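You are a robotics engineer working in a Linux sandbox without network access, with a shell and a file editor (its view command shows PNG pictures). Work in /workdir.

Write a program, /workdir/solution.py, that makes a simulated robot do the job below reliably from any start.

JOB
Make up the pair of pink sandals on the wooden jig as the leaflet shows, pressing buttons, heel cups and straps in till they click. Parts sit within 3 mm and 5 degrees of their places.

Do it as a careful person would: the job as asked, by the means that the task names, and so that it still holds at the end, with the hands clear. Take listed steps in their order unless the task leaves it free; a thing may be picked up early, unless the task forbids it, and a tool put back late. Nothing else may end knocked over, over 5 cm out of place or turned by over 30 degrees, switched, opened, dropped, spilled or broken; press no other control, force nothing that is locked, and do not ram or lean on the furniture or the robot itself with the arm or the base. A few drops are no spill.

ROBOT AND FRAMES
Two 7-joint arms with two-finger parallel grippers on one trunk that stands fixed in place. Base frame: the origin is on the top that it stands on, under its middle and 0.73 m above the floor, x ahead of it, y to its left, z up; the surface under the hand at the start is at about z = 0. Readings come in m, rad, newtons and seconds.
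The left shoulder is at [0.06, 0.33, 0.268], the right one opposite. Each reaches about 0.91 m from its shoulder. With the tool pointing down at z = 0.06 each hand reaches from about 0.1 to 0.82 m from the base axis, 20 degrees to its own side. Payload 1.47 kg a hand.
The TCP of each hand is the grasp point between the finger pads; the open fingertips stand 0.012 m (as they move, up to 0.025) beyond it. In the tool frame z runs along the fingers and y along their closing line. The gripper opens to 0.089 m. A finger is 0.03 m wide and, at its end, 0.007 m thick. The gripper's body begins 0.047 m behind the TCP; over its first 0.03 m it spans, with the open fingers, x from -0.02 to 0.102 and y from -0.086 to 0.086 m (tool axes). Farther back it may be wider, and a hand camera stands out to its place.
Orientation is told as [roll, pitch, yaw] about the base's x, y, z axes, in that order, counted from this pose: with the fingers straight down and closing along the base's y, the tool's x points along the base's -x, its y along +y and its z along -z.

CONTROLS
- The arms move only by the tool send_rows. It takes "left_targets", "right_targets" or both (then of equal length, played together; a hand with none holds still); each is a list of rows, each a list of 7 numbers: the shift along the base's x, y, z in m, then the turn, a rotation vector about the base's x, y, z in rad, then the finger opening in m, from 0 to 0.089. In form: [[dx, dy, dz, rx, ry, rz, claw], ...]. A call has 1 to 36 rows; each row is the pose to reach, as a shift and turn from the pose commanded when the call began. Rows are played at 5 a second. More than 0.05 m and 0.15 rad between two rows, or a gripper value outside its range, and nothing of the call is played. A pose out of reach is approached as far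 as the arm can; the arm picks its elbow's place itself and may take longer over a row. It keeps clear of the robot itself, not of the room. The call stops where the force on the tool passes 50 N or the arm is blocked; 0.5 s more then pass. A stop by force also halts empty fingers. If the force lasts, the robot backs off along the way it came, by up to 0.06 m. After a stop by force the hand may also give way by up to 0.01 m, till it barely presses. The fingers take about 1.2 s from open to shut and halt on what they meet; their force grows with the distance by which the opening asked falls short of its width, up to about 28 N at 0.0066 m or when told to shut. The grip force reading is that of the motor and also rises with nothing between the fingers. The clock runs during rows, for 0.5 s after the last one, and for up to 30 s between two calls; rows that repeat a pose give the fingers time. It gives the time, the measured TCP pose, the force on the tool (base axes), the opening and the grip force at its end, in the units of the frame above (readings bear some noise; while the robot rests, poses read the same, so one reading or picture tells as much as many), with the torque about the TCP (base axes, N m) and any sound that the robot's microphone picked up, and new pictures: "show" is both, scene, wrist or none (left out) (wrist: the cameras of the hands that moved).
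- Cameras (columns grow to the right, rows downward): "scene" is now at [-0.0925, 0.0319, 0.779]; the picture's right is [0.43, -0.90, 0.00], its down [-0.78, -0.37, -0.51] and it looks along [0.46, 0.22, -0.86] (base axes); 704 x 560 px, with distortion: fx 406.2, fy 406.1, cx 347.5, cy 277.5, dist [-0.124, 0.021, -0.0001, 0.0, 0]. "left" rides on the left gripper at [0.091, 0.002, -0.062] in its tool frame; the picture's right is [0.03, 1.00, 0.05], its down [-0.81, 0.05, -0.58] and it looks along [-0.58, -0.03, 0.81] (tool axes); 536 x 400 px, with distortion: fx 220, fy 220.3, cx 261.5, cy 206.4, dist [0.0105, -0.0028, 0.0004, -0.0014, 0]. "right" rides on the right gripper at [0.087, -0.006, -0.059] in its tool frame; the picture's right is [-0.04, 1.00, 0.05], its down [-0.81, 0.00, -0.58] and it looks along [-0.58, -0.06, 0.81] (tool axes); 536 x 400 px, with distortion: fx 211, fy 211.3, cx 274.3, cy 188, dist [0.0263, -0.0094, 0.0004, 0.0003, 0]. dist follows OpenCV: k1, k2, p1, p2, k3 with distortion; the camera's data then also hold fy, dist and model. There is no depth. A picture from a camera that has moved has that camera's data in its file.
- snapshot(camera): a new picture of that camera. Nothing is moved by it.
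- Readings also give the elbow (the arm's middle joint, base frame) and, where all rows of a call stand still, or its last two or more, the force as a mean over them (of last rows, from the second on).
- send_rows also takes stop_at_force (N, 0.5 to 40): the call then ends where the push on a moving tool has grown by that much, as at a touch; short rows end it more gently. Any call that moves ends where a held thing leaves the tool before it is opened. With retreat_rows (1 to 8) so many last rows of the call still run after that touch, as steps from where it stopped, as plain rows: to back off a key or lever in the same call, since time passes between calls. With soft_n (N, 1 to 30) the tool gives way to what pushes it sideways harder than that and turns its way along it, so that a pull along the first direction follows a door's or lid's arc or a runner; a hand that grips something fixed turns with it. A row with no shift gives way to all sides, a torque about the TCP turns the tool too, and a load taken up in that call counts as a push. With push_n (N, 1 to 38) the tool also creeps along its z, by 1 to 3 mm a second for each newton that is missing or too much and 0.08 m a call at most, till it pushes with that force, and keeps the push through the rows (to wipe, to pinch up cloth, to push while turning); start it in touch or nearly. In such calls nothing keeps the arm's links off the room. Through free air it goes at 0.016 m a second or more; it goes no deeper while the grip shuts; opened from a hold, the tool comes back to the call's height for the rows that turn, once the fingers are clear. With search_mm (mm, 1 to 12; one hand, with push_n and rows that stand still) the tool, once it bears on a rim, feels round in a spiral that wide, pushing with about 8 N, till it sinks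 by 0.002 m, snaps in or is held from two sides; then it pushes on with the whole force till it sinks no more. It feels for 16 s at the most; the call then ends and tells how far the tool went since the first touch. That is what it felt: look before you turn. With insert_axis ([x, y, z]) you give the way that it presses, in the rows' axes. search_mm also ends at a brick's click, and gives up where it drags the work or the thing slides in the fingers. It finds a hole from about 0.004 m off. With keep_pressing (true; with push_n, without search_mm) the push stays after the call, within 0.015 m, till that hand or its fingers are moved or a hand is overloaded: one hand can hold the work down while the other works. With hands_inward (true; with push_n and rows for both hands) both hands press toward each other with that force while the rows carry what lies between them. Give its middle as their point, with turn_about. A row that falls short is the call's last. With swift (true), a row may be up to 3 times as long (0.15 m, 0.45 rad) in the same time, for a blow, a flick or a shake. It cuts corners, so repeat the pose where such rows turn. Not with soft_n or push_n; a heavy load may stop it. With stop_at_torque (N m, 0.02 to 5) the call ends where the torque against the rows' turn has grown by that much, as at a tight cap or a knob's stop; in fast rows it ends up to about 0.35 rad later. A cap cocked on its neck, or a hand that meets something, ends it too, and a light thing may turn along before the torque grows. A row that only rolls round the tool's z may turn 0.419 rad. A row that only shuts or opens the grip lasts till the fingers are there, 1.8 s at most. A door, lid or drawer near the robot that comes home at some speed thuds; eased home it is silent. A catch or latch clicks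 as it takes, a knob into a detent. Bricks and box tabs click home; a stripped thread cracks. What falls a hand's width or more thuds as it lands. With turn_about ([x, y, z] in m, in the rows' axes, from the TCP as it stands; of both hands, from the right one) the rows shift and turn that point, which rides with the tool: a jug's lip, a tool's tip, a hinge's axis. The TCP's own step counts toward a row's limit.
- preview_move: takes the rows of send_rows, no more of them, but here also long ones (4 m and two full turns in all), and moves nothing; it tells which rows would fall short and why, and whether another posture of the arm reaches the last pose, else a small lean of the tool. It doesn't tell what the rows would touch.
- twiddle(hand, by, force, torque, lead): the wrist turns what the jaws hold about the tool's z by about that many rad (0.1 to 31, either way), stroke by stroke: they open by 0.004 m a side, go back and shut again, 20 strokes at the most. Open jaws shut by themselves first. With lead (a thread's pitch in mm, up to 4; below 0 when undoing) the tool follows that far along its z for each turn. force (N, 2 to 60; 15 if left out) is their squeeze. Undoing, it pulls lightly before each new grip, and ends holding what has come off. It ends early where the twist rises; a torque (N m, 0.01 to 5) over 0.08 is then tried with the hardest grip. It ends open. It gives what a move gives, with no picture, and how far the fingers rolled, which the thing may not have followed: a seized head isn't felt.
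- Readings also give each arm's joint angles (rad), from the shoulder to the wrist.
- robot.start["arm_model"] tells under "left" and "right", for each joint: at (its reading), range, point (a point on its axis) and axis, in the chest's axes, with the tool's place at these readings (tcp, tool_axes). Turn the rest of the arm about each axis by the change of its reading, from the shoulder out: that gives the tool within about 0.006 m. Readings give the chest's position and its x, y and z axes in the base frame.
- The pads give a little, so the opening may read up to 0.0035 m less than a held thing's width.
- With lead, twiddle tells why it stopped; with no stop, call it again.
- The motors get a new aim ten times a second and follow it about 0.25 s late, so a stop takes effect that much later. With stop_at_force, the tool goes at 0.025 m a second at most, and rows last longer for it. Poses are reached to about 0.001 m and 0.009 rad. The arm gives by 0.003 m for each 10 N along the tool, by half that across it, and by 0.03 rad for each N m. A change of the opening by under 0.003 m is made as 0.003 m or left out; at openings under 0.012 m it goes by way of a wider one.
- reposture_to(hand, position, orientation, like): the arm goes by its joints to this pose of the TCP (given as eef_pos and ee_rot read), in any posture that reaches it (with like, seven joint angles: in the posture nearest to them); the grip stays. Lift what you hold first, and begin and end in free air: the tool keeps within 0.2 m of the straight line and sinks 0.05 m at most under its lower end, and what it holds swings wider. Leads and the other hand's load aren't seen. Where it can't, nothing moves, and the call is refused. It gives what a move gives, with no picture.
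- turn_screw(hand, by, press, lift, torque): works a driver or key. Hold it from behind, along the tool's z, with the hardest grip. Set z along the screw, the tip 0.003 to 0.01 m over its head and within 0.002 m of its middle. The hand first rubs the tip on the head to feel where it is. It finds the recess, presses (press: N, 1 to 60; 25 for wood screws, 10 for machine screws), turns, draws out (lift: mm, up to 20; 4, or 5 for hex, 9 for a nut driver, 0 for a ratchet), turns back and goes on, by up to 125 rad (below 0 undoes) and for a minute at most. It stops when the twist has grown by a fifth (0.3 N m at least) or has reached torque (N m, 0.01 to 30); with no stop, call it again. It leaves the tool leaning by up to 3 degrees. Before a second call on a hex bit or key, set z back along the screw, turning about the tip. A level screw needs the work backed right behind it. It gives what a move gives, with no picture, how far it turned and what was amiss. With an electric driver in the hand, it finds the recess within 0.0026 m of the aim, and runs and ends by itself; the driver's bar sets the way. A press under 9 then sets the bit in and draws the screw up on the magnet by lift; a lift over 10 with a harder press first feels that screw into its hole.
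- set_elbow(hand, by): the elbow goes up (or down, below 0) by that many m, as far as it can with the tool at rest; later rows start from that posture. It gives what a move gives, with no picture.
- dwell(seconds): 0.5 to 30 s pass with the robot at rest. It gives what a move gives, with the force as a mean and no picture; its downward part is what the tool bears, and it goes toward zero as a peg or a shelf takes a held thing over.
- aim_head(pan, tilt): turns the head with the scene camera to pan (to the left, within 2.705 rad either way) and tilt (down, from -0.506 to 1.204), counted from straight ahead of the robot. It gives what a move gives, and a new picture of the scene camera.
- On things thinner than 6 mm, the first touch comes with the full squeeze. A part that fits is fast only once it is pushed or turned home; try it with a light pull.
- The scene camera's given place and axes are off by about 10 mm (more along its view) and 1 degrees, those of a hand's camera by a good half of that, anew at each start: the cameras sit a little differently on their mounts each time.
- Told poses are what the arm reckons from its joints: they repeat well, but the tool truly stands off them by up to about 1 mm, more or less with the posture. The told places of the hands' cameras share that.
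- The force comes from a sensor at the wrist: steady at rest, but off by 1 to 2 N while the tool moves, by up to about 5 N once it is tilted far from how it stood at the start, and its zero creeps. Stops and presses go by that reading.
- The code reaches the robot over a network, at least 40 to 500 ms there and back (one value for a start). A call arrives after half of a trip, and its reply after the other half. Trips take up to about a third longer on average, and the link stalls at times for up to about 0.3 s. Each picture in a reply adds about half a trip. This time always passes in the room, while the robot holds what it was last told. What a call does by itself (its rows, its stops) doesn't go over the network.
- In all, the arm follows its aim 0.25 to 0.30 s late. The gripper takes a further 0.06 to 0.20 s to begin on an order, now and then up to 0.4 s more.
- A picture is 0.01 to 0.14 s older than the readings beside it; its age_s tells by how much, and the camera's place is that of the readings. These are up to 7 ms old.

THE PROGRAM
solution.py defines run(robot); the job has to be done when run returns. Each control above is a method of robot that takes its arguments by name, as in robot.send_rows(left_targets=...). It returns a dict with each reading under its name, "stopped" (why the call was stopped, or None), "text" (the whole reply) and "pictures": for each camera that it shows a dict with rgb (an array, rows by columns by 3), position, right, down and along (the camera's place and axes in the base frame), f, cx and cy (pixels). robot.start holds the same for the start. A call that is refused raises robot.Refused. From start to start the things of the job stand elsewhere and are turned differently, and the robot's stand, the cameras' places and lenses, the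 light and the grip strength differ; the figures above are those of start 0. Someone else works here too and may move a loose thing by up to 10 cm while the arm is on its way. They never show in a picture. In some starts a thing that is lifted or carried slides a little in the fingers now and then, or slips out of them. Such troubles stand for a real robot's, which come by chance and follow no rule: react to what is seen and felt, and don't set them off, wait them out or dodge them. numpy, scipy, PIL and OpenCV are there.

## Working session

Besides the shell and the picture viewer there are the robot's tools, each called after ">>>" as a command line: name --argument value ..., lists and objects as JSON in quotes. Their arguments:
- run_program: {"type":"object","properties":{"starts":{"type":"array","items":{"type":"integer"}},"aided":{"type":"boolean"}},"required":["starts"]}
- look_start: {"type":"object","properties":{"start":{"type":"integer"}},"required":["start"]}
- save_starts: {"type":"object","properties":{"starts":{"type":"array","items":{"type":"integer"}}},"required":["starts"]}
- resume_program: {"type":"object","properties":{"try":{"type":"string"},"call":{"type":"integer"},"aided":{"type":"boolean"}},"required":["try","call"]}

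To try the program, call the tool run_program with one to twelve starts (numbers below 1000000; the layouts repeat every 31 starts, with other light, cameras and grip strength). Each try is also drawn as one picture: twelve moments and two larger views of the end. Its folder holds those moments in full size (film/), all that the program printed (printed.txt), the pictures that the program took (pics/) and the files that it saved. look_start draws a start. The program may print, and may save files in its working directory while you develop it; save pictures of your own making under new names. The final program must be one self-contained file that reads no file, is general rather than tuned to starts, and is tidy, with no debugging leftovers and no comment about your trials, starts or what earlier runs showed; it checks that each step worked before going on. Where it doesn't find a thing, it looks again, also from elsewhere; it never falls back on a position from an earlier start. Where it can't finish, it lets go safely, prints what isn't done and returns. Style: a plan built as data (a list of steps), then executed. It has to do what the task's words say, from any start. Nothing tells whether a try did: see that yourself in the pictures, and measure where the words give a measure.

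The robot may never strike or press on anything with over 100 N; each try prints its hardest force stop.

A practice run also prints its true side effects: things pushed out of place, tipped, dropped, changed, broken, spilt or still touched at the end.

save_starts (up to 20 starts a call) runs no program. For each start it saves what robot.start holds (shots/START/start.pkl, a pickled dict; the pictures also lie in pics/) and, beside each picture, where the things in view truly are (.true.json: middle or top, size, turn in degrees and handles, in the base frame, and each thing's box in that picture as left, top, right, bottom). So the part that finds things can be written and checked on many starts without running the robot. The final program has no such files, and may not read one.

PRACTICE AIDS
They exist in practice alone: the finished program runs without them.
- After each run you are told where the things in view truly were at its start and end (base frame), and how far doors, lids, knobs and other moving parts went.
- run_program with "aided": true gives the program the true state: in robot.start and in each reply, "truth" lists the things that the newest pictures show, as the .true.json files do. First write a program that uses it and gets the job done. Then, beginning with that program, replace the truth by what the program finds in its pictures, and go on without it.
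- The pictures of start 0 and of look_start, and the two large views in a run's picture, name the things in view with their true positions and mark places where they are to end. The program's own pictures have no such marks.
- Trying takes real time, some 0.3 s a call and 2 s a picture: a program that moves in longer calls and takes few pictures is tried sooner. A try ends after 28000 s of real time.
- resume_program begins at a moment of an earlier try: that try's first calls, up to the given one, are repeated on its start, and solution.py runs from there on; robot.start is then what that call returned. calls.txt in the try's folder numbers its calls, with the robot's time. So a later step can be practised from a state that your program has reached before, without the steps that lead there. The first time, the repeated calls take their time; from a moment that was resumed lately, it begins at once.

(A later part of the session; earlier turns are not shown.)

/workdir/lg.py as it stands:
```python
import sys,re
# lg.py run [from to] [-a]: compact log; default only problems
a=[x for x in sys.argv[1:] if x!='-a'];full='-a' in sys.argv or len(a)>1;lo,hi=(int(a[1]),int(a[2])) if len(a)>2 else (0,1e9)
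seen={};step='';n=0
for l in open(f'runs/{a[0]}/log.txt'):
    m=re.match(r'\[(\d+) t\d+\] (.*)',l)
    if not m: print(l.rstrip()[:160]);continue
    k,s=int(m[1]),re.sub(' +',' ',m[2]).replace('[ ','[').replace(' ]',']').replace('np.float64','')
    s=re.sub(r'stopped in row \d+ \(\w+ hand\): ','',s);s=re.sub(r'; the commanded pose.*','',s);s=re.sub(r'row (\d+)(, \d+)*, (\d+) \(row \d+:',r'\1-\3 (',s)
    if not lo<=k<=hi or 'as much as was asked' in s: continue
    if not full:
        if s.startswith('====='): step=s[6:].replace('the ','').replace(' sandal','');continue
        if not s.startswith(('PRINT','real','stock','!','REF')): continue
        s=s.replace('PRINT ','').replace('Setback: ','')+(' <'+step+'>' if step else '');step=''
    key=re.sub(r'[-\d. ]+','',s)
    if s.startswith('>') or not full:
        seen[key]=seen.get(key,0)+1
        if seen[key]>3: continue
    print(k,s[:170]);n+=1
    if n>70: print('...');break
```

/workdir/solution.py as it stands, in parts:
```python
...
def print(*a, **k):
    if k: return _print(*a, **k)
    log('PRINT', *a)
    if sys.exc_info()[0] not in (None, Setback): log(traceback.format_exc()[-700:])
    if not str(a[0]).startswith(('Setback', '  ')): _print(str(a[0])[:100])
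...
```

>>> run_program --starts '[117,119,121,122,144,145]' --aided true

```text
start 117: the program ran to its end; ended at 1260 s after 1017 calls; force stops 1, the hardest at 258 N; side effects: none; picture: runs/037_start117/film.png
truly, at the start (base frame, m): left black outsole middle [0.263, 0.208, 0.013], turned 0.0 degrees; left cork midsole middle [0.242, 0.339, 0.001], turned 6.0 degrees; left cream footbed middle [0.223, 0.425, -0.001], turned 11.0 degrees; right black outsole middle [0.21, -0.148, 0.013], turned -165.0 degrees; right cork midsole middle [0.337, -0.218, 0.001], turned 3.0 degrees; right cream footbed middle [0.277, -0.343, -0.001], turned -8.0 degrees; teal cushion button middle [0.09, 0.209, -0.001], turned -120.0 degrees; teal cushion button middle [0.11, 0.074, -0.001], turned -11.0 degrees; pink heel cup middle [0.419, 0.252, 0.02], turned 6.0 degrees; pink buckle strap middle [0.488, 0.489, 0.004], turned -176.0 degrees; pink flower strap middle [0.552, 0.355, 0.005], turned -22.0 degrees; teal cushion button middle [0.112, -0.004, -0.001], turned 53.0 degrees; teal cushion button middle [0.167, -0.003, -0.001], turned -141.0 degrees; pink heel cup middle [0.554, -0.262, 0.016], turned -79.0 degrees; pink buckle strap middle [0.656, -0.293, 0.004], turned -180.0 degrees; pink flower strap middle [0.369, -0.098, 0.005], turned -31.0 degrees
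truly, at the end (base frame, m): left black outsole middle [0.353, 0.114, 0.032], turned 8.0 degrees; left cork midsole middle [0.354, 0.114, 0.03], turned 8.0 degrees; left cream footbed middle [0.353, 0.112, 0.041], turned 8.0 degrees; right black outsole middle [0.366, -0.007, 0.027], turned 6.0 degrees; right cork midsole middle [0.366, -0.007, 0.025], turned 6.0 degrees; right cream footbed middle [0.367, -0.007, 0.036], turned 6.0 degrees; teal cushion button middle [0.295, 0.103, 0.051], turned -46.0 degrees; teal cushion button middle [0.203, -0.075, -0.001], turned -163.0 degrees; pink heel cup middle [0.419, 0.252, 0.02], turned 6.0 degrees; pink buckle strap middle [0.488, 0.489, 0.004], turned -176.0 degrees; pink flower strap middle [0.552, 0.355, 0.005], turned -22.0 degrees; teal cushion button middle [0.112, -0.004, -0.001], turned 53.0 degrees; teal cushion button middle [0.376, 0.1, 0.048], turned 120.0 degrees; pink heel cup middle [0.554, -0.262, 0.016], turned -79.0 degrees; pink buckle strap middle [0.656, -0.293, 0.004], turned -180.0 degrees; pink flower strap middle [0.369, -0.098, 0.005], turned -31.0 degrees
Not done: place the button of the left sandal; press the button of the left sandal; place the button

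start 119: the program ran to its end; ended at 576 s after 385 calls; force stops 0; side effects: none; picture: runs/037_start119/film.png
truly, at the start (base frame, m): left black outsole middle [0.245, 0.654, 0.016], turned 8.0 degrees; left cork midsole middle [0.164, 0.738, 0.004], turned 9.0 degrees; left cream footbed middle [0.278, 0.061, 0.002], turned -139.0 degrees; right black outsole middle [0.286, 0.296, 0.016], turned 1.0 degrees; right cork midsole middle [0.299, 0.188, 0.004], turned 12.0 degrees; right cream footbed middle [0.202, 0.856, 0.002], turned -178.0 degrees; teal cushion button middle [0.006, 0.525, 0.002], turned 21.0 degrees; teal cushion button middle [0.15, 0.561, 0.002], turned -7.0 degrees; pink heel cup middle [0.064, 0.513, 0.019], turned 19.0 degrees; pink buckle strap middle [0.491, 0.824, 0.007], turned -32.0 degrees; pink flower strap middle [0.376, 0.853, 0.023], turned 6.0 degrees; teal cushion button middle [0.076, 0.624, 0.002], turned -138.0 degrees; teal cushion button middle [0.151, 0.442, 0.002], turned 55.0 degrees; pink heel cup middle [0.429, 0.298, 0.023], turned 6.0 degrees; pink buckle strap middle [0.443, 0.214, 0.029], turned 6.0 degrees; pink flower strap middle [0.571, 0.21, 0.008], turned -48.0 degrees
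truly, at the end (base frame, m): left black outsole middle [0.323, 0.539, 0.03], turned 6.0 degrees; left cork midsole middle [0.323, 0.538, 0.028], turned 5.0 degrees; left cream footbed middle [0.323, 0.539, 0.039], turned 5.0 degrees; right black outsole middle [0.337, 0.417, 0.03], turned 6.0 degrees; right cork midsole middle [0.336, 0.417, 0.028], turned 6.0 degrees; right cream footbed middle [0.337, 0.417, 0.039], turned 6.0 degrees; teal cushion button middle [0.006, 0.525, 0.002], turned 21.0 degrees; teal cushion button middle [0.341, 0.541, 0.049], turned -29.0 degrees; pink heel cup middle [0.064, 0.513, 0.019], turned 19.0 degrees; pink buckle strap middle [0.491, 0.824, 0.007], turned -32.0 degrees; pink flower strap middle [0.376, 0.853, 0.023], turned 6.0 degrees; teal cushion button middle [0.263, 0.534, 0.049], turned 178.0 degrees; teal cushion button middle [0.277, 0.41, 0.05], turned 98.0 degrees; pink heel cup middle [0.429, 0.298, 0.023], turned 6.0 degrees; pink buckle strap middle [0.443, 0.214, 0.029], turned 6.0 degrees; pink flower strap middle [0.571, 0.21, 0.008], turned -48.0 degrees
Not done: press the button of the right sandal; place the button of the right sandal; press the butt

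start 121: the program ran to its end; ended at 1191 s after 939 calls; force stops 0; side effects: none; picture: runs/037_start121/film.png
truly, at the start (base frame, m): left black outsole middle [0.389, 0.483, 0.015], turned 9.0 degrees; left cork midsole middle [0.417, 0.595, 0.003], turned -22.0 degrees; left cream footbed middle [0.489, 0.717, 0.0], turned -90.0 degrees; right black outsole middle [0.361, 0.122, 0.015], turned -18.0 degrees; right cork midsole middle [0.347, 0.018, 0.003], turned -15.0 degrees; right cream footbed middle [0.239, -0.081, 0.0], turned -27.0 degrees; teal cushion button middle [0.266, 0.314, 0.001], turned -49.0 degrees; teal cushion button middle [0.211, 0.129, 0.001], turned 147.0 degrees; pink heel cup middle [0.723, 0.536, 0.017], turned -15.0 degrees; pink buckle strap middle [0.711, 0.644, 0.006], turned 158.0 degrees; pink flower strap middle [0.611, 0.654, 0.022], turned -9.0 degrees; teal cushion button middle [0.17, 0.25, 0.001], turned -22.0 degrees; teal cushion button middle [0.242, 0.281, 0.001], turned 15.0 degrees; pink heel cup middle [0.626, 0.005, 0.017], turned 132.0 degrees; pink buckle strap middle [0.328, 0.327, 0.006], turned 78.0 degrees; pink flower strap middle [0.11, 0.175, 0.006], turned 66.0 degrees
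truly, at the end (base frame, m): left black outsole middle [0.476, 0.366, 0.029], turned -8.0 degrees; left cork midsole middle [0.476, 0.366, 0.027], turned -8.0 degrees; left cream footbed middle [0.475, 0.365, 0.038], turned -8.0 degrees; right black outsole middle [0.457, 0.242, 0.029], turned -10.0 degrees; right cork midsole middle [0.457, 0.241, 0.027], turned -10.0 degrees; right cream footbed middle [0.457, 0.241, 0.038], turned -10.0 degrees; teal cushion button middle [0.416, 0.375, 0.048], turned -134.0 degrees; teal cushion button middle [0.397, 0.252, 0.048], turned 33.0 degrees; pink heel cup middle [0.416, 0.375, 0.057], turned -9.0 degrees; pink buckle strap middle [0.469, 0.37, 0.062], turned -8.0 degrees; pink flower strap middle [0.519, 0.359, 0.057], turned 171.0 degrees; teal cushion button middle [0.495, 0.363, 0.048], turned 110.0 degrees; pink heel cup middle [0.397, 0.251, 0.057], turned -10.0 degrees; pink buckle strap middle [0.449, 0.239, 0.062], turned -11.0 degrees; pink flower strap middle [0.5, 0.234, 0.057], turned 170.0 degrees; finisher leaflet middle [0.57, -0.509, 0.125], turned -99.0 degrees
Both sandals are made up.

start 122: the program ran to its end; ended at 1434 s after 926 calls; force stops 0; side effects: none; picture: runs/037_start122/film.png
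truly, at the start (base frame, m): left black outsole middle [0.237, 0.232, 0.013], turned 11.0 degrees; left cork midsole middle [0.318, 0.331, 0.002], turned -21.0 degrees; left cream footbed middle [0.256, -0.237, 0.0], turned -15.0 degrees; right black outsole middle [0.282, -0.111, 0.013], turned -27.0 degrees; right cork midsole middle [0.21, -0.331, 0.002], turned -13.0 degrees; right cream footbed middle [0.351, 0.448, 0.0], turned 2.0 degrees; teal cushion button middle [0.079, 0.031, 0.0], turned 151.0 degrees; pink heel cup middle [0.466, 0.252, 0.019], turned -5.0 degrees; pink buckle strap middle [0.478, 0.329, 0.024], turned -5.0 degrees; pink flower strap middle [0.562, 0.388, 0.005], turned -164.0 degrees; teal cushion button middle [0.167, 0.148, 0.0], turned -22.0 degrees; teal cushion button middle [0.228, -0.02, 0.0], turned 7.0 degrees; pink heel cup middle [0.433, -0.141, 0.019], turned -5.0 degrees; pink buckle strap middle [0.114, -0.167, 0.004], turned 95.0 degrees; pink flower strap middle [0.346, -0.363, 0.005], turned -9.0 degrees; sandal leaflet middle [0.602, 0.042, 0.119], turned -95.0 degrees
truly, at the end (base frame, m): left black outsole middle [0.373, 0.118, 0.026], turned -5.0 degrees; left cork midsole middle [0.373, 0.118, 0.024], turned -5.0 degrees; left cream footbed middle [0.373, 0.119, 0.034], turned -4.0 degrees; right black outsole middle [0.364, 0.006, 0.026], turned -5.0 degrees; right cork midsole middle [0.364, 0.006, 0.024], turned -5.0 degrees; right cream footbed middle [0.363, 0.006, 0.034], turned -6.0 degrees; teal cushion button middle [0.381, 0.004, 0.043], turned 69.0 degrees; teal cushion button middle [0.391, 0.117, 0.043], turned -91.0 degrees; pink heel cup middle [0.318, 0.123, 0.051], turned -5.0 degrees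; pink buckle strap middle [0.367, 0.122, 0.056], turned -4.0 degrees; pink flower strap middle [0.413, 0.115, 0.051], turned 176.0 degrees; teal cushion button middle [0.318, 0.123, 0.043], turned 148.0 degrees; teal cushion button middle [0.309, 0.011, 0.043], turned -113.0 degrees; pink heel cup middle [0.309, 0.011, 0.051], turned -5.0 degrees; pink buckle strap middle [0.356, 0.004, 0.056], turned -6.0 degrees; pink flower strap middle [0.403, 0.002, 0.051], turned -6.0 degrees
Both sandals are made up.

start 144: the program ran to its end; ended at 1539 s after 1003 calls; force stops 0; side effects: none; picture: runs/037_start144/film.png
truly, at the start (base frame, m): left black outsole middle [0.284, 0.165, 0.009], turned -4.0 degrees; left cork midsole middle [0.224, 0.264, -0.002], turned 5.0 degrees; left cream footbed middle [0.4, -0.393, -0.004], turned 107.0 degrees; right black outsole middle [0.275, -0.165, 0.009], turned 16.0 degrees; right cork midsole middle [0.248, 0.381, -0.002], turned -172.0 degrees; right cream footbed middle [0.213, -0.297, -0.004], turned 173.0 degrees; teal cushion button middle [0.136, -0.093, -0.004], turned 139.0 degrees; teal cushion button middle [0.184, 0.042, -0.004], turned -32.0 degrees; pink heel cup middle [0.115, 0.053, 0.011], turned -139.0 degrees; pink buckle strap middle [0.448, 0.276, 0.021], turned 2.0 degrees; pink flower strap middle [0.563, 0.308, 0.001], turned 108.0 degrees; teal cushion button middle [0.234, -0.068, -0.004], turned -97.0 degrees; teal cushion button middle [0.245, -0.11, -0.004], turned 175.0 degrees; pink heel cup middle [0.459, -0.195, 0.016], turned 2.0 degrees; pink buckle strap middle [0.568, -0.379, 0.0], turned 25.0 degrees; pink flower strap middle [0.302, -0.399, 0.001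], turned -47.0 degrees
truly, at the end (base frame, m): left black outsole middle [0.371, 0.055, 0.022], turned 2.0 degrees; left cork midsole middle [0.371, 0.055, 0.02], turned 2.0 degrees; left cream footbed middle [0.37, 0.055, 0.03], turned 2.0 degrees; right black outsole middle [0.374, -0.059, 0.022], turned 2.0 degrees; right cork midsole middle [0.374, -0.058, 0.02], turned 2.0 degrees; right cream footbed middle [0.374, -0.059, 0.03], turned 1.0 degrees; teal cushion button middle [0.392, -0.059, 0.04], turned 59.0 degrees; teal cushion button middle [0.315, 0.053, 0.04], turned -109.0 degrees; pink heel cup middle [0.315, 0.054, 0.047], turned 2.0 degrees; pink buckle strap middle [0.364, 0.058, 0.053], turned 2.0 degrees; pink flower strap middle [0.411, 0.056, 0.047], turned 3.0 degrees; teal cushion button middle [0.318, -0.061, 0.04], turned -58.0 degrees; pink heel cup middle [0.319, -0.06, 0.047], turned 1.0 degrees; pink buckle strap middle [0.368, -0.062, 0.053], turned 1.0 degrees; pink flower strap middle [0.415, -0.058, 0.047], turned 1.0 degrees; blue hand screw middle [0.293, 0.561, 0.031], turned -88.0 degrees
Both sandals are made up.

start 145: the program ran to its end; ended at 1423 s after 1094 calls; force stops 0; side effects: none; picture: runs/037_start145/film.png
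truly, at the start (base frame, m): left black outsole middle [0.234, -0.043, 0.008], turned 168.0 degrees; left cork midsole middle [0.323, 0.445, -0.003], turned -14.0 degrees; left cream footbed middle [0.244, -0.213, -0.005], turned -2.0 degrees; right black outsole middle [0.222, 0.333, 0.008], turned -153.0 degrees; right cork midsole middle [0.307, -0.129, -0.003], turned 11.0 degrees; right cream footbed middle [0.333, 0.53, -0.005], turned 161.0 degrees; teal cushion button middle [0.132, 0.17, -0.005], turned 141.0 degrees; pink heel cup middle [0.48, 0.337, 0.015], turned -2.0 degrees; pink buckle strap middle [0.589, 0.331, 0.0], turned -162.0 degrees; pink flower strap middle [0.661, 0.434, 0.0], turned -97.0 degrees; teal cushion button middle [0.377, -0.017, -0.005], turned -115.0 degrees; teal cushion button middle [0.153, 0.099, -0.005], turned 85.0 degrees; pink heel cup middle [0.463, -0.059, 0.015], turned -2.0 degrees; pink buckle strap middle [0.518, -0.244, 0.0], turned 15.0 degrees; pink flower strap middle [0.461, -0.221, 0.014], turned -2.0 degrees; sandal leaflet middle [0.624, 0.058, 0.119], turned -90.0 degrees
truly, at the end (base frame, m): left black outsole middle [0.393, 0.199, 0.021], turned -1.0 degrees; left cork midsole middle [0.393, 0.199, 0.019], turned -1.0 degrees; left cream footbed middle [0.393, 0.198, 0.029], turned -1.0 degrees; right black outsole middle [0.389, 0.086, 0.021], turned -4.0 degrees; right cork midsole middle [0.389, 0.086, 0.019], turned -4.0 degrees; right cream footbed middle [0.389, 0.086, 0.029], turned -4.0 degrees; teal cushion button middle [0.41, 0.199, 0.038], turned 70.0 degrees; teal cushion button middle [0.339, 0.2, 0.038], turned 27.0 degrees; pink heel cup middle [0.339, 0.2, 0.046], turned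 -1.0 degrees; pink buckle strap middle [0.386, 0.201, 0.051], turned 179.0 degrees; pink flower strap middle [0.432, 0.197, 0.046], turned 179.0 degrees; teal cushion button middle [0.335, 0.089, 0.038], turned 14.0 degrees; teal cushion button middle [0.406, 0.085, 0.038], turned -12.0 degrees; pink heel cup middle [0.335, 0.089, 0.046], turned -4.0 degrees; pink buckle strap middle [0.382, 0.084, 0.051], turned -4.0 degrees; pink flower strap middle [0.461, -0.22, 0.014], turned -2.0 degrees
Not done: place the flower strap of the right sandal; press the flower strap of the right sandal
```

```bash
cd /workdir; python lg.py 037_start117 | cut -c1-220 | head -70
```

```text
55 stock -0.005 177.341 Counter() [('flower strap', (0.58)), ('flower strap', (0.57)), ('button', (0.58))] <place outsole of left>
101 stock -0.005 177.794 Counter() [('flower strap', (0.6)), ('flower strap', (0.55))]
104 the outsole wasn't where it was expected <place outsole of left>
190 the held thing left the tool <place midsole of left>
342 ! miss footbed (0, 0) <place footbed of right>
350 ! miss footbed (-1, 0)
440 ! miss button (0, 0) <place button of left>
444 ! miss button (-1, 0)
451 ! miss button (1, 0)
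458 ! miss button (0, -1)
476 the button didn't go onto its seat
505 ! miss button (0, 0) <place button of left>
538 the button didn't go onto its seat
569 ! miss button (0, 0) <place button of left>
596 the button didn't go onto its seat
779 the held thing left the tool
795 the button wasn't where it was expected <place button of left>
863 ! slid button 0.036 0.66 [-4.32 0.43 0.16 -1.18 -49.57 -0.]
923 ! slid button 0.299 0.615 [-4.7 0.3 0.91 1.75 -18.4 -0.]
940 the button didn't click <press button of left>
1017 Not done: place the button of the left sandal; press the button of the left sandal; place the button of the right sandal; press the button of the right sandal; place the 
1017 real 2117.652284145355 cpu 101.722504397
```

```bash
cd /workdir && python lg.py 037_start119 | cut -c1-220 | head -40; echo; python lg.py 037_start145 | cut -c1-220 | tail -40
```

```text
54 stock -0.004 180.006 Counter() [('buckle strap', (0.55)), ('button', (0.46))] <place outsole of left>
107 stock -0.003 179.415 Counter() [('flower strap', (0.58))]
381 a pose is beyond the left arm's reach <press button of right>
381 a pose is beyond the left arm's reach <press button of right>
381 a pose is beyond the left arm's reach <press button of right>
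385 Not done: press the button of the right sandal; place the button of the right sandal; press the button of the right sandal; place the heel cup of the left sandal; press t
385 real 749.7084164619446 cpu 79.755265819

56 stock -0.009 164.236 Counter() [('buckle strap', (0.56))] <place outsole of left>
105 stock -0.009 163.715 Counter() []
151 ! slid outsole 0.589 0.786 [-0.94 -2.57 3.52 10.54 73.28 16.7] <place outsole of right>
291 the left arm can't get down to the button <place button of left>
307 the arm was blocked <place button of left>
333 the left arm finds no way up <place button of left>
638 ! slid buckle strap 0.132 0.605 [1.01 0.34 5.21 -4.84 -14.23 11.84] <place buckle strap of left>
756 the arm was blocked (forearm on something outside) <place flower strap of left>
768 the fingers didn't close on the flower strap <place flower strap of left>
855 the right arm finds no way up <place flower strap of right>
880 the right arm finds no way up <place flower strap of right>
905 the right arm finds no way up <place flower strap of right>
1094 Not done: place the flower strap of the right sandal; press the flower strap of the right sandal
1094 real 1758.7013511657715 cpu 153.543192533
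```

```bash
cd /workdir && cat lg.py; grep -n "passed its limit\|leant" runs/037_start117/log.txt | cut -c1-300; python lg.py 037_start117 100 480 | cut -c1-200 | grep -v "^[0-9]* route" | head -130
```

```text
import sys,re
# lg.py run [from to] [-a]: compact log; default only problems
a=[x for x in sys.argv[1:] if x!='-a'];full='-a' in sys.argv or len(a)>1;lo,hi=(int(a[1]),int(a[2])) if len(a)>2 else (0,1e9)
seen={};step='';n=0
for l in open(f'runs/{a[0]}/log.txt'):
    m=re.match(r'\[(\d+) t\d+\] (.*)',l)
    if not m: print(l.rstrip()[:160]);continue
    k,s=int(m[1]),re.sub(' +',' ',m[2]).replace('[ ','[').replace(' ]',']').replace('np.float64','')
    s=re.sub(r'stopped in row \d+ \(\w+ hand\): ','',s);s=re.sub(r'; the commanded pose.*','',s);s=re.sub(r'row (\d+)(, \d+)*, (\d+) \(row \d+:',r'\1-\3 (',s)
    if not lo<=k<=hi or 'as much as was asked' in s: continue
    if not full:
        if s.startswith('====='): step=s[6:].replace('the ','').replace(' sandal','');continue
        if not s.startswith(('PRINT','real','stock','!','REF')): continue
        s=s.replace('PRINT ','').replace('Setback: ','')+(' <'+step+'>' if step else '');step=''
    key=re.sub(r'[-\d. ]+','',s)
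    if s.startswith('>') or not full:
        seen[key]=seen.get(key,0)+1
        if seen[key]>3: continue
    print(k,s[:170]);n+=1
    if n>70: print('...');break
217:[416 t564]   > stopped in row 2 (left hand): the force on the tool passed its limit at 258 N (the readings are from after the stop); the commanded pose is now the measured one
101 stock -0.005 177.794 Counter() [('flower strap', (0.6)), ('flower strap', (0.55))]
101 ===== place the outsole of the left sandal
101 transfer outsole right True 1.799 [0.26 0.21 0.01] [0.35 0.11 0.01] 0.056 0.158 0.026
104 confirm outsole 0.37 235 [1.87 -0.24 1.05 -0.03 0.17 2.52] vs truth [2.03 -0.21 1.13] 0
104 PRINT Setback: the outsole wasn't where it was expected
116 ===== place the outsole of the left sandal
116 transfer outsole right True 2.108 [0.26 0.21 0.01] [0.35 0.11 0.01] 0.056 0.012 0.026
120 confirm outsole 0.72 228 [0.15 -0.2 0.24 0.04 0.05 -3.59] vs truth [0.32 0.06 0.55] 0
124 down [-0.12 0.01 -0.05 0.32 1.77 0.92] [-0.2 -0.1 -0.4]
126 grip 55.675 47.3 [-0.2 1.5 2.]
129 held outsole 0.756 0.756 [-0.67 1.33 0.04 2.9 -2.21 -8.22]
132 held outsole 0.751 0.75 [-0.63 1.32 0.06 1.89 -1.46 -7.25]
135 held outsole 0.753 0.755 [-0.67 1.32 0.07 4.8 -1.28 -8.41]
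135 confirm jig 0.714 534 [0.24 -0.08 0.01 0.03 -0.04 1.54]
137 held outsole 0.692 0.69 [-0.6 1.28 -0.02 6.6 -1.46 -8.95]
143 held outsole 0.65 0.658 [-0.57 1.35 -0.03 5.79 0.52 -9.38]
143 push outsole -1.0 0.572 [-0.32 -0.29 0.46] [-0.9 -0.6 0.4]
147 confirm outsole 0.755 239 [-0.43 -0.85 0.31 -0.2 0.79 -3.] vs truth [-0. -0.68 1.14] 0
147 seated 1.099 [-0.69 -1.17 0.83 -0.2 0.78 -2.56]
147 ===== place the outsole of the right sandal
147 transfer outsole left True 1.108 [0.21 -0.15 0.01] [0.37 -0.01 0.01] 0.056 0.251 0.026
152 confirm outsole 0.55 248 [0.2 0.51 0.16 -0.07 0.08 1.46] vs truth [0.21 0.25 0.22] 0
156 down [-0.44 0.34 -0.1 -1.43 3.65 -2.06] [0.2 0. 0.6]
158 grip 55.675 47.3 [0.1 -0.3 3.2]
161 held outsole 0.634 0.635 [-0.9 -1.27 0.17 -5.81 -5.15 5.03]
164 held outsole 0.658 0.66 [-0.81 -0.9 0.1 1.06 -5.02 -0.42]
167 held outsole 0.608 0.63 [-0.8 -1. 0.16 -1.23 -3.5 2.91]
167 confirm jig 0.703 388 [-0.56 0.4 -0.1 -0.07 -0.04 1.01]
169 held outsole 0.624 0.627 [-0.75 -1. 0.14 0.17 -4.87 1.48]
172 held outsole 0.477 0.541 [-0.5 -0.93 -0.47 -0.75 0. 4.08]
172 push outsole -1.0 1.138 [-0.73 0.15 0.96] [-1.2 0.4 2.4]
176 confirm outsole 0.639 257 [-0.33 0.12 -0.68 -1.08 -0.73 4.08] vs truth [0.08 -0. 0.37] 0
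176 seated 0.652 [-1.17 0.25 0.16 -1.07 -0.73 0.78]
176 ===== place the midsole of the left sandal
176 transfer midsole left False 4.103 [0.24 0.34 0.] [0.16 -0.13 -0.01] 0.056 29.959 30.0
179 confirm midsole 0.9 181 [-0.28 0.43 -0.2 0.02 0.42 -0.76] vs truth [0.2 -0.58 0.04] 0
183 down [0.18 0.03 -0.23 -3.8 -1.4 2.32] [0.6 0.6 1.2]
185 grip 55.675 56.5 [-0.1 0.3 5.8]
188 held midsole 0.533 0.7 [0.25 -0.72 -0.25 -5.64 -0.57 -19.21]
190  > the held thing left the tool
190 PRINT Setback: the held thing left the tool
205 ===== place the midsole of the left sandal
205 transfer midsole right True 1.865 [0.28 0.31 0.] [0.35 0.11 0.02] 0.056 0.127 0.051
210 confirm midsole 0.951 202 [0.15 -0.12 0.54 -0.01 0.12 2.84] vs truth [0.68 -0.45 0.64] 0
214 down [0.11 -0.39 -0.69 2.56 0.39 2.75] [-0.4 -0.3 -0.5]
216 grip 55.675 55.6 [-0.4 -0.4 -0.6]
219 held midsole 0.902 0.903 [-0.14 -0.37 -0.11 0.77 -3.48 -0.42]
222 held midsole 0.881 0.882 [-0.18 -0.35 -0.15 -0.35 -1.77 -1.85]
225 held midsole 0.775 0.783 [-0.21 -0.41 -0.26 -2.25 -2.65 -1.22]
225 confirm outsole 0.685 358 [-0.19 0.13 -0.1 -0. -0.06 0.21] vs truth [-0.19 -0.55 1.04] 0
227 held midsole 0.722 0.722 [-0.27 -0.44 -0.26 2.95 -2.67 -1.51]
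...
```

View /workdir/runs/037_start117/film.png

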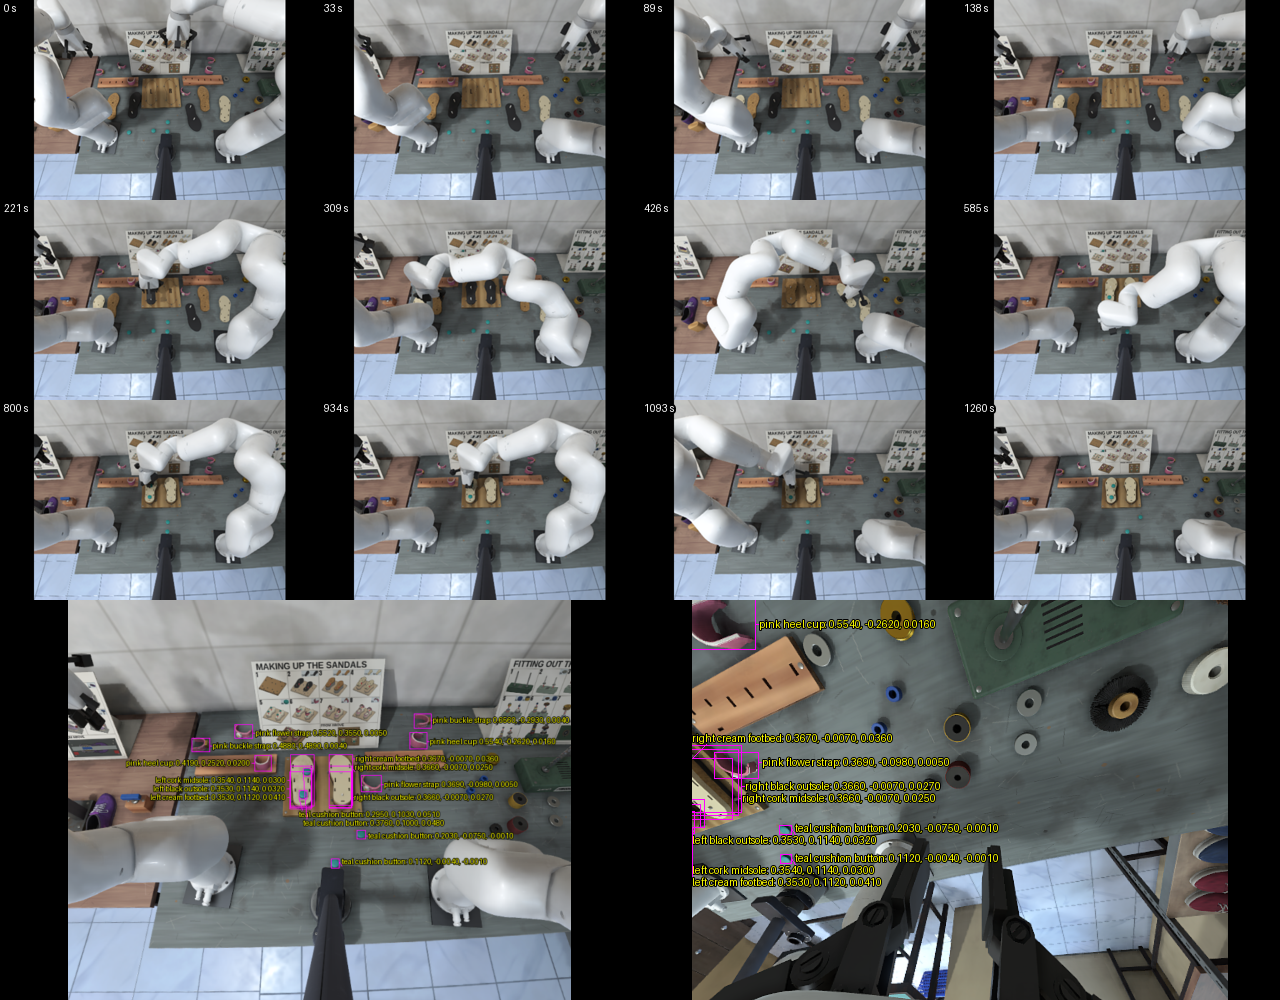

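```bash
cd /workdir && python lg.py 037_start117 385 445 | cut -c1-200; cat c.py; python c.py 037_start117 left 408 409 410 411 412 413 414 415 416 417 418 419
```

```text
385 confirm button 0.845 39 [0.93 -1.07 0.05 1.29 0.83 -0.] vs truth [-0.17 0.24 0.56] 0
385 transfer button left True 1.169 [0.2 -0.08 -0.] [0.29 0.11 0.04] 0.023 0.088 0.101
386 route 0.082 None 0.001
388 confirm button 0.651 32 [0. -0.33 -0.03 -0.16 -0.17 -0.] vs truth [-0.17 -0.09 0.53] 0
392 down [-0.27 -0.17 0.06 0.3 -3.87 -2.15] [0.3 -0.5 0.2]
394 grip 23.367 23.1 [0.5 -0.5 0.4]
397 held button 0.752 0.867 [-0.42 -0.21 -0.11 -0.62 -0.35 0.]
398 route 0.115 button 0.0
400 held button 0.809 0.944 [-0.38 -0.17 -0.04 0.13 2.8 0.]
400 confirm footbed 0.829 221 [0.55 0.27 -0.04 0. 0.01 -1.53] vs truth [0.63 0.19 0.55] 0
402 held button 0.806 0.88 [-0.06 -0.18 -0.04 -0.4 -2.16 -0.]
402 confirm footbed 0.841 179 [-0.08 0.04 -0.03 0. 0. 0.85] vs truth [0.56 0.24 0.52] 0
405 push button 1.5 3.569 [-0.08 -0.48 3.57] [0. -0.8 0.4]
409 confirm button 0.644 33 [1.2 0.74 -0.92 -0.12 -5.57 -0.] vs truth [0.67 -0.39 1.67] 0
409 seated 2.738 [1.06 0.23 2.65 -1.02 -3.2 1.66]
409 ===== press the button of the left sandal
410 route 0.127 None 0.0
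415  > heard: snap
415 press [-1. 1.16 -0.39] [-1.1 -0.8 31.3]
416  > the force on the tool passed its limit at 258 N (the readings are from after the stop)
417 ===== place the button of the left sandal
417 transfer button right True 1.948 [0.11 0.07 -0.] [0.37 0.11 0.04] 0.023 0.614 0.101
418 route 0.33 None 0.0
420 route 0.319 None 0.005
422 confirm button 0.812 28 [-0.77 -0.29 0.01 0.04 0.01 -0.] vs truth [-0.32 -0.12 0.63] 0
426 down [0.14 -0.14 -0.03 0.22 0.89 1.95] [-0.7 0.1 -0.1]
428 grip 23.367 23.1 [-0.8 0. 0.1]
431 held button 0.929 0.953 [-0.06 0.11 -0.04 0.3 -1.97 -0.]
432 route 0.126 button 0.001
434 held button 0.959 0.976 [0.03 0.1 0.06 0.42 0.98 -0.]
434 confirm footbed 0.159 252 [0.52 2.28 0. -0. -0. -41.72] vs truth [3.07 -0.5 -5.47] 8
436 held button 0.901 0.958 [0.27 0.14 0.04 0.27 -4.18 -0.]
436 confirm footbed 0.271 264 [-2.33 2.51 -0. 0. 0. 2.25] vs truth [0.23 -0.26 -5.48] 8
440 push button 1.5 10.612 [-0.31 -0.89 10.62] [-0.1 -0.5 0.7]
440 ! miss button (0, 0)
442 held button 0.854 0.938 [0.09 0. -0.04 -0.06 -4.63 0.]
442 confirm footbed 0.298 263 [-2.99 1.85 -0. 0. 0. 17.89] vs truth [-0.44 -0.91 -5.48] 7
444 push button 1.5 8.326 [-1.73 -0.13 8.3] [-0.8 -0.2 -0.4]
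444 ! miss button (-1, 0)
import sys, rp, numpy as np
np.set_printoptions(suppress=True,precision=3,linewidth=200)
R=rp.load(sys.argv[1]); h=sys.argv[2]
for n in map(int,sys.argv[3:]):
    name,kw,r=R[n]
    print(n,name,{k:(np.array(v)[-1],len(v)) if 'targets' in k else v for k,v in kw.items()})
    if 't' in r: print('  ',r['t'],r[h+'_eef_pos'],r[h+'_ee_rot'],r[h+'_joint angles'],r[h+'_ft_force'],r['stopped'])
    else: print('  ',r['text'][:300])
408 send_rows {'left_targets': (array([-0.   ,  0.   ,  0.05 , -0.   ,  0.   , -0.004,  0.033]), 7)}
   556.9 [0.2938, 0.1063, 0.1212] [-0.005, 0.0, -3.028] [0.681, -0.328, 0.087, 2.705, 0.037, 0.768, 0.85] [0.1, -0.6, 0.3] None
409 snapshot {'camera': 'left'}
   taken
410 preview_move {'left_targets': (array([ 0.   ,  0.   , -0.032, -0.004,  0.003,  0.004,  0.   ]), 1)}
   every row is in reach
411 send_rows {'left_targets': (array([ 0.   ,  0.   , -0.032, -0.004,  0.003,  0.004,  0.   ]), 1)}
   558.4 [0.294, 0.1063, 0.0894] [-0.005, 0.0, -3.028] [0.674, -0.237, 0.096, 2.738, 0.033, 0.646, 0.853] [0.0, -0.2, 0.1] None
412 send_rows {'left_targets': (array([0., 0., 0., 0., 0., 0., 0.]), 3)}
   559.8 [0.2939, 0.1064, 0.0894] [-0.005, 0.0, -3.028] [0.674, -0.239, 0.096, 2.74, 0.033, 0.644, 0.853] [0.3, -0.1, 0.2] None
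413 send_rows {'left_targets': (array([ 0.   ,  0.   , -0.01 , -0.001,  0.001,  0.002,  0.   ]), 1)}
   560.7 [0.2945, 0.1066, 0.0791] [-0.005, 0.0, -3.028] [0.67, -0.206, 0.098, 2.749, 0.03, 0.602, 0.853] [0.4, -0.8, 0.2] None
414 send_rows {'left_targets': (array([-0.,  0.,  0., -0.,  0., -0.,  0.]), 1)}
   561.6 [0.2938, 0.1071, 0.0796] [-0.005, 0.0, -3.028] [0.67, -0.209, 0.098, 2.751, 0.03, 0.604, 0.853] [0.3, -0.7, 0.2] None
415 send_rows {'left_targets': (array([-0.008,  0.007, -0.021,  0.019,  0.02 ,  0.   ,  0.   ]), 4)}
   563.1 [0.293, 0.1081, 0.0741] [-0.002, -0.004, -3.025] [0.668, -0.195, 0.098, 2.759, 0.037, 0.581, 0.852] [-1.1, -0.8, 31.5] None
416 send_rows {'left_targets': (array([ 0.008, -0.007,  0.036, -0.02 , -0.019,  0.002,  0.   ]), 2)}
   564.1 [0.3006, 0.1044, 0.0794] [-0.002, -0.021, -3.016] [0.663, -0.18, 0.087, 2.719, 0.054, 0.616, 0.831] [-2.2, -0.7, 5.4] stopped in row 2 (left hand): the force on the tool passed its limit at 258 N (the readings are from after the stop); the commanded pose is now the measured one
417 send_rows {'left_targets': (array([-0.006,  0.001,  0.018, -0.   , -0.02 , -0.009,  0.   ]), 1)}
   565.0 [0.2946, 0.1063, 0.0944] [0.007, 0.002, -3.026] [0.668, -0.26, 0.098, 2.744, 0.047, 0.649, 0.841] [0.4, -0.6, 0.1] None
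418 preview_move {'left_targets': (array([0.019, 0.479, 0.225, 0.006, 0.008, 1.547, 0.   ]), 13)}
   every row is in reach
419 send_rows {'left_targets': (array([0.019, 0.479, 0.225, 0.006, 0.008, 1.547, 0.   ]), 14)}
   570.3 [0.3151, 0.5857, 0.3193] [-0.002, -0.002, -1.482] [-0.157, -0.468, -0.501, 2.164, -0.222, 1.401, 1.087] [0.0, -1.2, 0.4] None
```

```bash
cd /workdir && ls runs | grep -E "^0(2[5-9]|3[01])"; for r in 026 027 028 029 030 031; do d=$(ls -d runs/${r}_*|head -1); echo "=== $d"; awk '/^class Rec/{f=1} f' $d/solution.py | awk '/return call/{g=1;next} g' | cut -c1-200 | tail -32 | diff - /tmp/prev.txt | grep '^<' ; awk '/^class Rec/{f=1} f' $d/solution.py | awk '/return call/{g=1;next} g' | cut -c1-200 | tail -32 > /tmp/prev.txt; grep "passed its limit\|left the tool" $d/log.txt | cut -c1-130 | head -3; done
```

```text
025_start94
026_start94
027_start94
028_start94
029_start94
030_start94
031_start94
=== runs/026_start94
=== runs/027_start94
=== runs/028_start94
=== runs/029_start94
=== runs/030_start94
=== runs/031_start94diff: /tmp/prev.txt: No such file or directory
grep: runs/026_start94/log.txt: No such file or directory
grep: runs/027_start94/log.txt: No such file or directory
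grep: runs/028_start94/log.txt: No such file or directory
grep: runs/029_start94/log.txt: No such file or directory
grep: runs/030_start94/log.txt: No such file or directory
grep: runs/031_start94/log.txt: No such file or directory
```

```bash
cd /workdir && for d in runs/0{14,15,16,17,18,19,20,21,22,23,24,32,33,34,35,36,37}_*; do [ -f $d/log.txt ] && echo "$(basename $d) snaps $(grep -c 'heard: snap' $d/log.txt) spikes $(grep -c 'passed its limit' $d/log.txt)"; done | awk '{s+=$3; k+=$5; if($5>0) print} END{print s,k,NR}'
```

```text
024_start120 snaps 9 spikes 1
024_start94 snaps 10 spikes 1
032_start103 snaps 10 spikes 2
037_start117 snaps 1 spikes 1
291 5 40
```

```bash
cd /workdir && ls dev runs/026_start94 runs/031_start94; for r in 025 026 027 028 029 030 031; do d=runs/${r}_start94; echo "=== $d"; tac $d/solution.py | awk '{print} /^def run/{exit}' | tac | cut -c1-220 > /tmp/cur.txt; diff /tmp/prev.txt /tmp/cur.txt | grep '^>' ; cp /tmp/cur.txt /tmp/prev.txt; head -c 500 $d/printed.txt; done; grep -h "passed its limit" runs/024_start{94,120}/log.txt runs/032_start103/log.txt | cut -c1-120
```

```text
dev:
again.py
bench14.pkl
bench17.pkl
cyc.py
cyc2.py
data.py
full.py
held.py
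mech.py
mech2.py
near.py
probe.py
rec.py
replay.py
survey.py
wig.py

runs/026_start94:
calls.txt
film
film.png
printed.txt
solution.py

runs/031_start94:
L.pkl
calls.txt
film
film.png
pics
printed.txt
solution.py
=== runs/025_start94
> def run(robot):
>     r=robot.send_rows(left_targets=[[0.002607012081832949, -0.00038711932829005313, 0.00506856215823126, 0.0003098956662941885, 2.6918753162054345e-05, 0.00038597350144302866, 0.0], [0.005214024163665842, -0.000774238656
>     print(r['t'],r['stopped'],r['left_eef_pos'],r['left_ft_force'])
735.2 None [0.3848, 0.279, 0.0982] [-0.3, 0.4, -0.7]
=== runs/026_start94
>     rng=np.random.default_rng(0)
>     up=np.array([[0.0026,-0.0004,0.0051],[0.0052,-0.0008,0.0101],[0.0078,-0.0012,0.0152]])
>     def rows(a): return [[*map(float,p),0,0,0,0.0] for p in a]
>     r=robot.send_rows(left_targets=rows(up))
>     home=np.array(r['left_eef_pos']);print(r['stopped'],home)
>     n=0;F=[]
>     for k in range(150):
>         d=home-np.array(r['left_eef_pos'])+np.r_[rng.normal(0,.0004,2),0]
>         r=robot.send_rows(left_targets=rows([d,d-up[2]*.25,d-up[2]*.5,d-up[2]*.75,d-up[2]]))
>         F.append(r['left_ft_force'][2])
>         if r['stopped']:
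>             n+=1
>             if n<12: print(k,'down',r['stopped'][:90])
>             r=robot.send_rows(left_targets=rows([[0,0,.004]]));continue
>         r=robot.send_rows(left_targets=rows(up))
>         if r['stopped']:
>             n+=1
>             if n<12: print(k,'up',r['stopped'][:90])
>             r=robot.send_rows(left_targets=rows([[0,0,.004]]))
>     print(n,np.percentile(F,[0,50,100]))
None [0.3847 0.2792 0.0791]
15 down stopped in row 5 (left hand): the force on the tool passed its limit at 128 N (the reading
1 [ 3.3 27.2 32.6]
=== runs/027_start94
>     rng=np.random.default_rng(1)
>     up=np.array([0.0078,-0.0012,0.0152])
>     def go(a,c,**k): return robot.send_rows(left_targets=[[*map(float,p),0,0,0,c] for p in a],**k)
>     r=go([up/2,up,up+[0,0,.005]],0.)
>     home=np.array(r['left_eef_pos'])
>     for name,c,dx,dz,N in VARIANTS:
>         out=[];F=[];inside=False
>         for k in range(N):
>             if not inside:
>                 r=go([[0,0,.005],[0,0,.01]],c)
>                 r=go([home+[dx,0,-.005+dz]-r['left_eef_pos']],c)
>                 r=go([-up*.3,-up*.65],c);inside=True
>             a=[up*.3*np.sin(i*2*np.pi/6)+np.r_[rng.normal(0,.0007,2),0] for i in range(1,36)]+[np.zeros(3)]
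>             r=go(a,c);F.append(r['left_ft_force'][2])
>             if r['stopped']: out.append((k,r['stopped'].split('at ')[1][:6]));inside=False
>             elif k%5==4: r=go([up*.3,up*.65],c);inside=False
>         if inside: r=go([up*.3,up*.65],c)
>         print(name,out,np.percentile(F,[10,50,100]),np.array(r['left_eef_pos'])-home)
closed [] [14.68 16.55 17.9 ] [ 0.0005  0.001  -0.0044]
=== runs/028_start94
>     rng=np.random.default_rng(0)
>     up=np.array([[0.0026,-0.0004,0.0051],[0.0052,-0.0008,0.0101],[0.0078,-0.0012,0.0152]])
>     def rows(a): return [[*map(float,p),0,0,0,0.0] for p in a]
>     r=robot.send_rows(left_targets=rows(up))
>     home=np.array(r['left_eef_pos']);print(r['stopped'],home)
>     n=0;F=[]
>     for k in range(30):
>         if k<=15: off=np.r_[rng.normal(0,.0004,2),0]
>         d=home-np.array(r['left_eef_pos'])+off
>         t=r['t']
>         r=robot.send_rows(left_targets=rows([d,d-up[2]*.25,d-up[2]*.5,d-up[2]*.75,d-up[2]]))
>         F.append(r['left_ft_force'][2])
>         if k in (14,15,16): print(k,off*1000,d*1000,r['t']-t,(r['left_eef_pos']-home)*1000,r['left_ft_force'])
>         if r['stopped']:
>             n+=1
>             if n<12: print(k,'down',r['stopped'][:80])
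>             r=robot.send_rows(left_targets=rows([[0,0,.004]]));continue
>         r=robot.send_rows(left_targets=rows(up))
>         if r['stopped']:
>             n+=1
>             if n<12: print(k,'up',r['stopped'][:80])
>             r=robot.send_rows(left_targets=rows([[0,0,.004]]))
>     print(n,np.percentile(F,[0,50,100]))
None [0.38 0.28 0.08]
1 down stopped in row 5 (left hand): the force on the tool passed its limit at 170 N (t
14 [-0.18  0.09  0.  ] [-0.08 -0.11  0.1 ] 1.7000000000000455 [-0.5  0.  -1.1] [-0.9, 0.1, 26.9]
15 [-0.4  -0.08  0.  ] [-0.5   0.02 -0.1 ] 1.6000000000000227 [-1.1 -0.1 -1.2] [-0.7, 0.5, 26.5]
16 [-0.4  -0.08  0.  ] [0.8  0.42 0.  ] 1.7000000000000455 [-0.5  0.3 -1.1] [-1.7, 2.1, 27.1]
1 [-0.6  26.55 28.9 ]
=== runs/029_start94
>     rng=np.random.default_rng()
>     def rows(a,c=C): return [[*map(float,p),0,0,0,c] for p in a]
>     r=robot.send_rows(left_targets=rows(list(up)+[up[2]+[0,0,.006]],0.));print(r['stopped'])
>     r=robot.send_rows(left_targets=[[DX,0,0,0,TILT,0,C]]*5)
>     r=robot.send_rows(left_targets=rows([[0,0,-.0058]]))
>     home=np.array(r['left_eef_pos']);print(r['stopped'],home*1000,r['left_ft_force'])
>     for k in range(N):
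>         off=np.r_[rng.normal(0,.0004,2),0]
>         r=robot.send_rows(left_targets=rows([d,d-up[2]*.25,d-up[2]*.5,d-up[2]*.75,d-up[2]]),**({'show':'wrist'} if k==1 else {}))
>         if k in (1,N-1): print(k,(r['left_eef_pos']-home)*1000,r['left_ft_force'],r['left_wrist_torque'],r['left_width'],r['left_ee_rot'])
stopped in row 3 (left hand): the force on the tool passed its limit at 128 N (the readings are from after the stop); the commanded pose is now the measured one
None [400.5 280.1  78.4] [-5.1, 2.5, 16.2]
1 [ -5.5   0.8 -10.4] [0.5, 0.7, 9.4] [-0.02, -0.09, -0.02] 0.0196 [-0.03, -0.004, -1.541]
32 up stopped in row 2 (left hand): the held thing left the tool; the commanded pose i
41 up stopped in row 3 (left hand): the held thing left the tool; the commanded pose i
52 up stopped in row 3 (left ha=== runs/030_start94
>     up=np.array([0.0070,-0.0012,0.0152])
>     def go(a,c=C,turn=(0,0),**k): return robot.send_rows(left_targets=[[*map(float,p),*turn,0,c] for p in a],**k)
>     r=go([up*.7,up+[0,0,.006]],0.);print(r['stopped'])
>     if r['stopped']: r=go([[0,0,.006]],0.)
>     home=np.array([0.3847+DX,0.2792+DY,0.0795])
>     r=go([home+[0,0,.006]-r['left_eef_pos']]*8,turn=TILT)
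>     r=go([home-r['left_eef_pos']])
>     print(r['stopped'],r['left_ft_force'],r['left_width'])
>     r=go([-up*.25,-up*.5,-up*.75,-up],show='wrist');print((r['left_eef_pos']-home)*1000,r['left_ft_force'],r['left_wrist_torque'],r['left_width'],r['left_ee_rot'])
>     r=go([up/2,up])
>     n=0
>         a=[]
>         for j in range(4):
>             d=home-np.array(r['left_eef_pos'])+np.r_[rng.normal(0,SIG,2),0]
>             a+=[d-up*s for s in (0,.25,.5,.75,1,1,.66,.33,-.1)]
>         r=go(a)
>             if n<8 or 'force' in r['stopped']: print(k,r['stopped'][:80])
>             r=go([[0,0,.006]])
>     print(n);go([[0,0,.03]])
None
None [-0.4, 0.5, -0.4] 0.004
[-0.2  0.1 -1.5] [-2.0, 0.5, 27.3] [-0.32, 0.08, -0.02] 0.0 [-0.035, 0.021, -1.541]
0 stopped in row 16 (left hand): the force on the tool passed its limit at 499 N (
1
=== runs/031_start94
>     rng=np.random.default_rng();L=[]
>     def go(a,c=0.,**k):
>         r=robot.send_rows(left_targets=[[*map(float,p),0,0,0,c] for p in a],**k);L.append({k:v for k,v in r.items() if k!='pictures'})
>         if r.get('heard'): print(len(L),r['heard'])
>         return r
>     r=go([up*.7,up+[0,0,.01]],show='wrist');print(r['stopped'])
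>     if r['stopped']: r=go([[0,0,.01]])
>     for name,home,u in (('other',[0.4055,0.402,0.0795],[.007,.0015,.0152]),('same',[0.3847,0.2792,0.0795],up)):
>         home,u=np.array(home),np.array(u)
>         d=home+[0,0,.01]-r['left_eef_pos'];r=go([d/4,d/2,d*.75,d])
>         for k in range(20):
>             d=home-np.array(r['left_eef_pos'])+np.r_[rng.normal(0,.0004,2),0]
>             r=go([d-u*s for s in (0,.25,.5,.75,1)]);f=r['left_ft_force']
>             if not r['stopped']: r=go([u/3,u*2/3,u],**({'show':'wrist'} if k%4==0 else {}))
>             if r['stopped']:
>                 print(name,k,len(L),r['stopped'][:80]);r=go([[0,0,.004]],show='wrist')
>         print(name,f);r=go([[0,0,.01]],show='wrist')
>     pickle.dump(L,open('L.pkl','wb'))
None
other [-2.6, -0.1, 25.1]
same [-3.5, 1.7, 27.8]
[594 t734]   > stopped in row 3 (left hand): the force on the tool passed its limit at 128 N (the readings are from afte
[482 t629]   > stopped in row 1 (left hand): the force on the tool passed its limit at 50 N (the readings are from after
[416 t536]   > stopped in row 2 (left hand): the force on the tool passed its limit at 63 N (the readings are from after
[416 t536] PRINT Setback: stopped in row 2 (left hand): the force on the tool passed its limit at 63 N (the readings are
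```

```bash
cd /workdir && grep -n "def fingertip" -A8 src/*.py; grep -c "left the tool\|! slid" runs/024_start94/log.txt; cp solution.py /tmp/sol037.py; cat > dev/cyc3.py <<'E'
import numpy as np
np.set_printoptions(suppress=True, precision=1)
def run(robot):
    rng = np.random.default_rng(SEED)
    def go(a, c): return robot.send_rows(left_targets=[[*map(float, p), c] for p in a])
    Z = np.array([0, 0, 1., 0, 0, 0]); up = np.array(UP)
    r = go([up * rng.uniform(.7, 1), up + .008 * Z], 0.)
    print('first', r['stopped'])
    if r['stopped']: return
    for c, aside, n in PHASES:
        home = np.array(HOME) + aside * np.array(CLOSING)
        r = go([np.r_[home + [0, 0, .008] - r['left_eef_pos'], 0, 0, 0]] * 5, c)
        r = go([np.r_[home - r['left_eef_pos'], 0, 0, 0]], c)
        for k in range(n):
            d = np.r_[home - r['left_eef_pos'] + np.r_[rng.normal(0, .0004, 2), 0], 0, 0, 0]
            r = go([d - up * s for s in (0, .25, .5, .75, 1)], c)
            if k in (0, n - 1): print(c, k, (r['left_eef_pos'] - home) * 1000, r['left_ft_force'], r['left_wrist_torque'], r['left_width'])
            if not r['stopped']: r = go([up * .6, up], c)
            if r['stopped']:
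                print('STOP', c, k, r['stopped'][:90]); go([.02 * Z], c); return
        r = go([.008 * Z], c)
E
mk(){ { echo "SEED=$1; PHASES=$2; UP=[.008,-.007,.021,-.019,-.02,0]; HOME=[.2938,.1071,.0796]; CLOSING=[.113,-.994,0]"; cat dev/cyc3.py; } > solution.py; }; mk 1 "[(0.02,0.0135,60),(0.,0,40)]"
```

```text
src/11_shapes.py:105:def fingertip(opening):
src/11_shapes.py-106-    """How far beyond the TCP the fingers end: they swing forward on their links as they close."""
src/11_shapes.py-107-    return np.sqrt(0.055 ** 2 - (opening / 2 - 0.009) ** 2) - 0.030
src/11_shapes.py-108-
src/11_shapes.py-109-
src/11_shapes.py-110-def hand_shape(opening):
src/11_shapes.py-111-    """What the gripper hides from its own camera, in the tool's frame."""
src/11_shapes.py-112-    tip, inner = fingertip(opening) / MM, opening / MM / 2
src/11_shapes.py-113-    lofts = [("unseen", [oblong(0, 0, -44, 44, 70), oblong(0, 0, -70, 70, 100), oblong(0, 0, -130, 80, 110)])]
10
```

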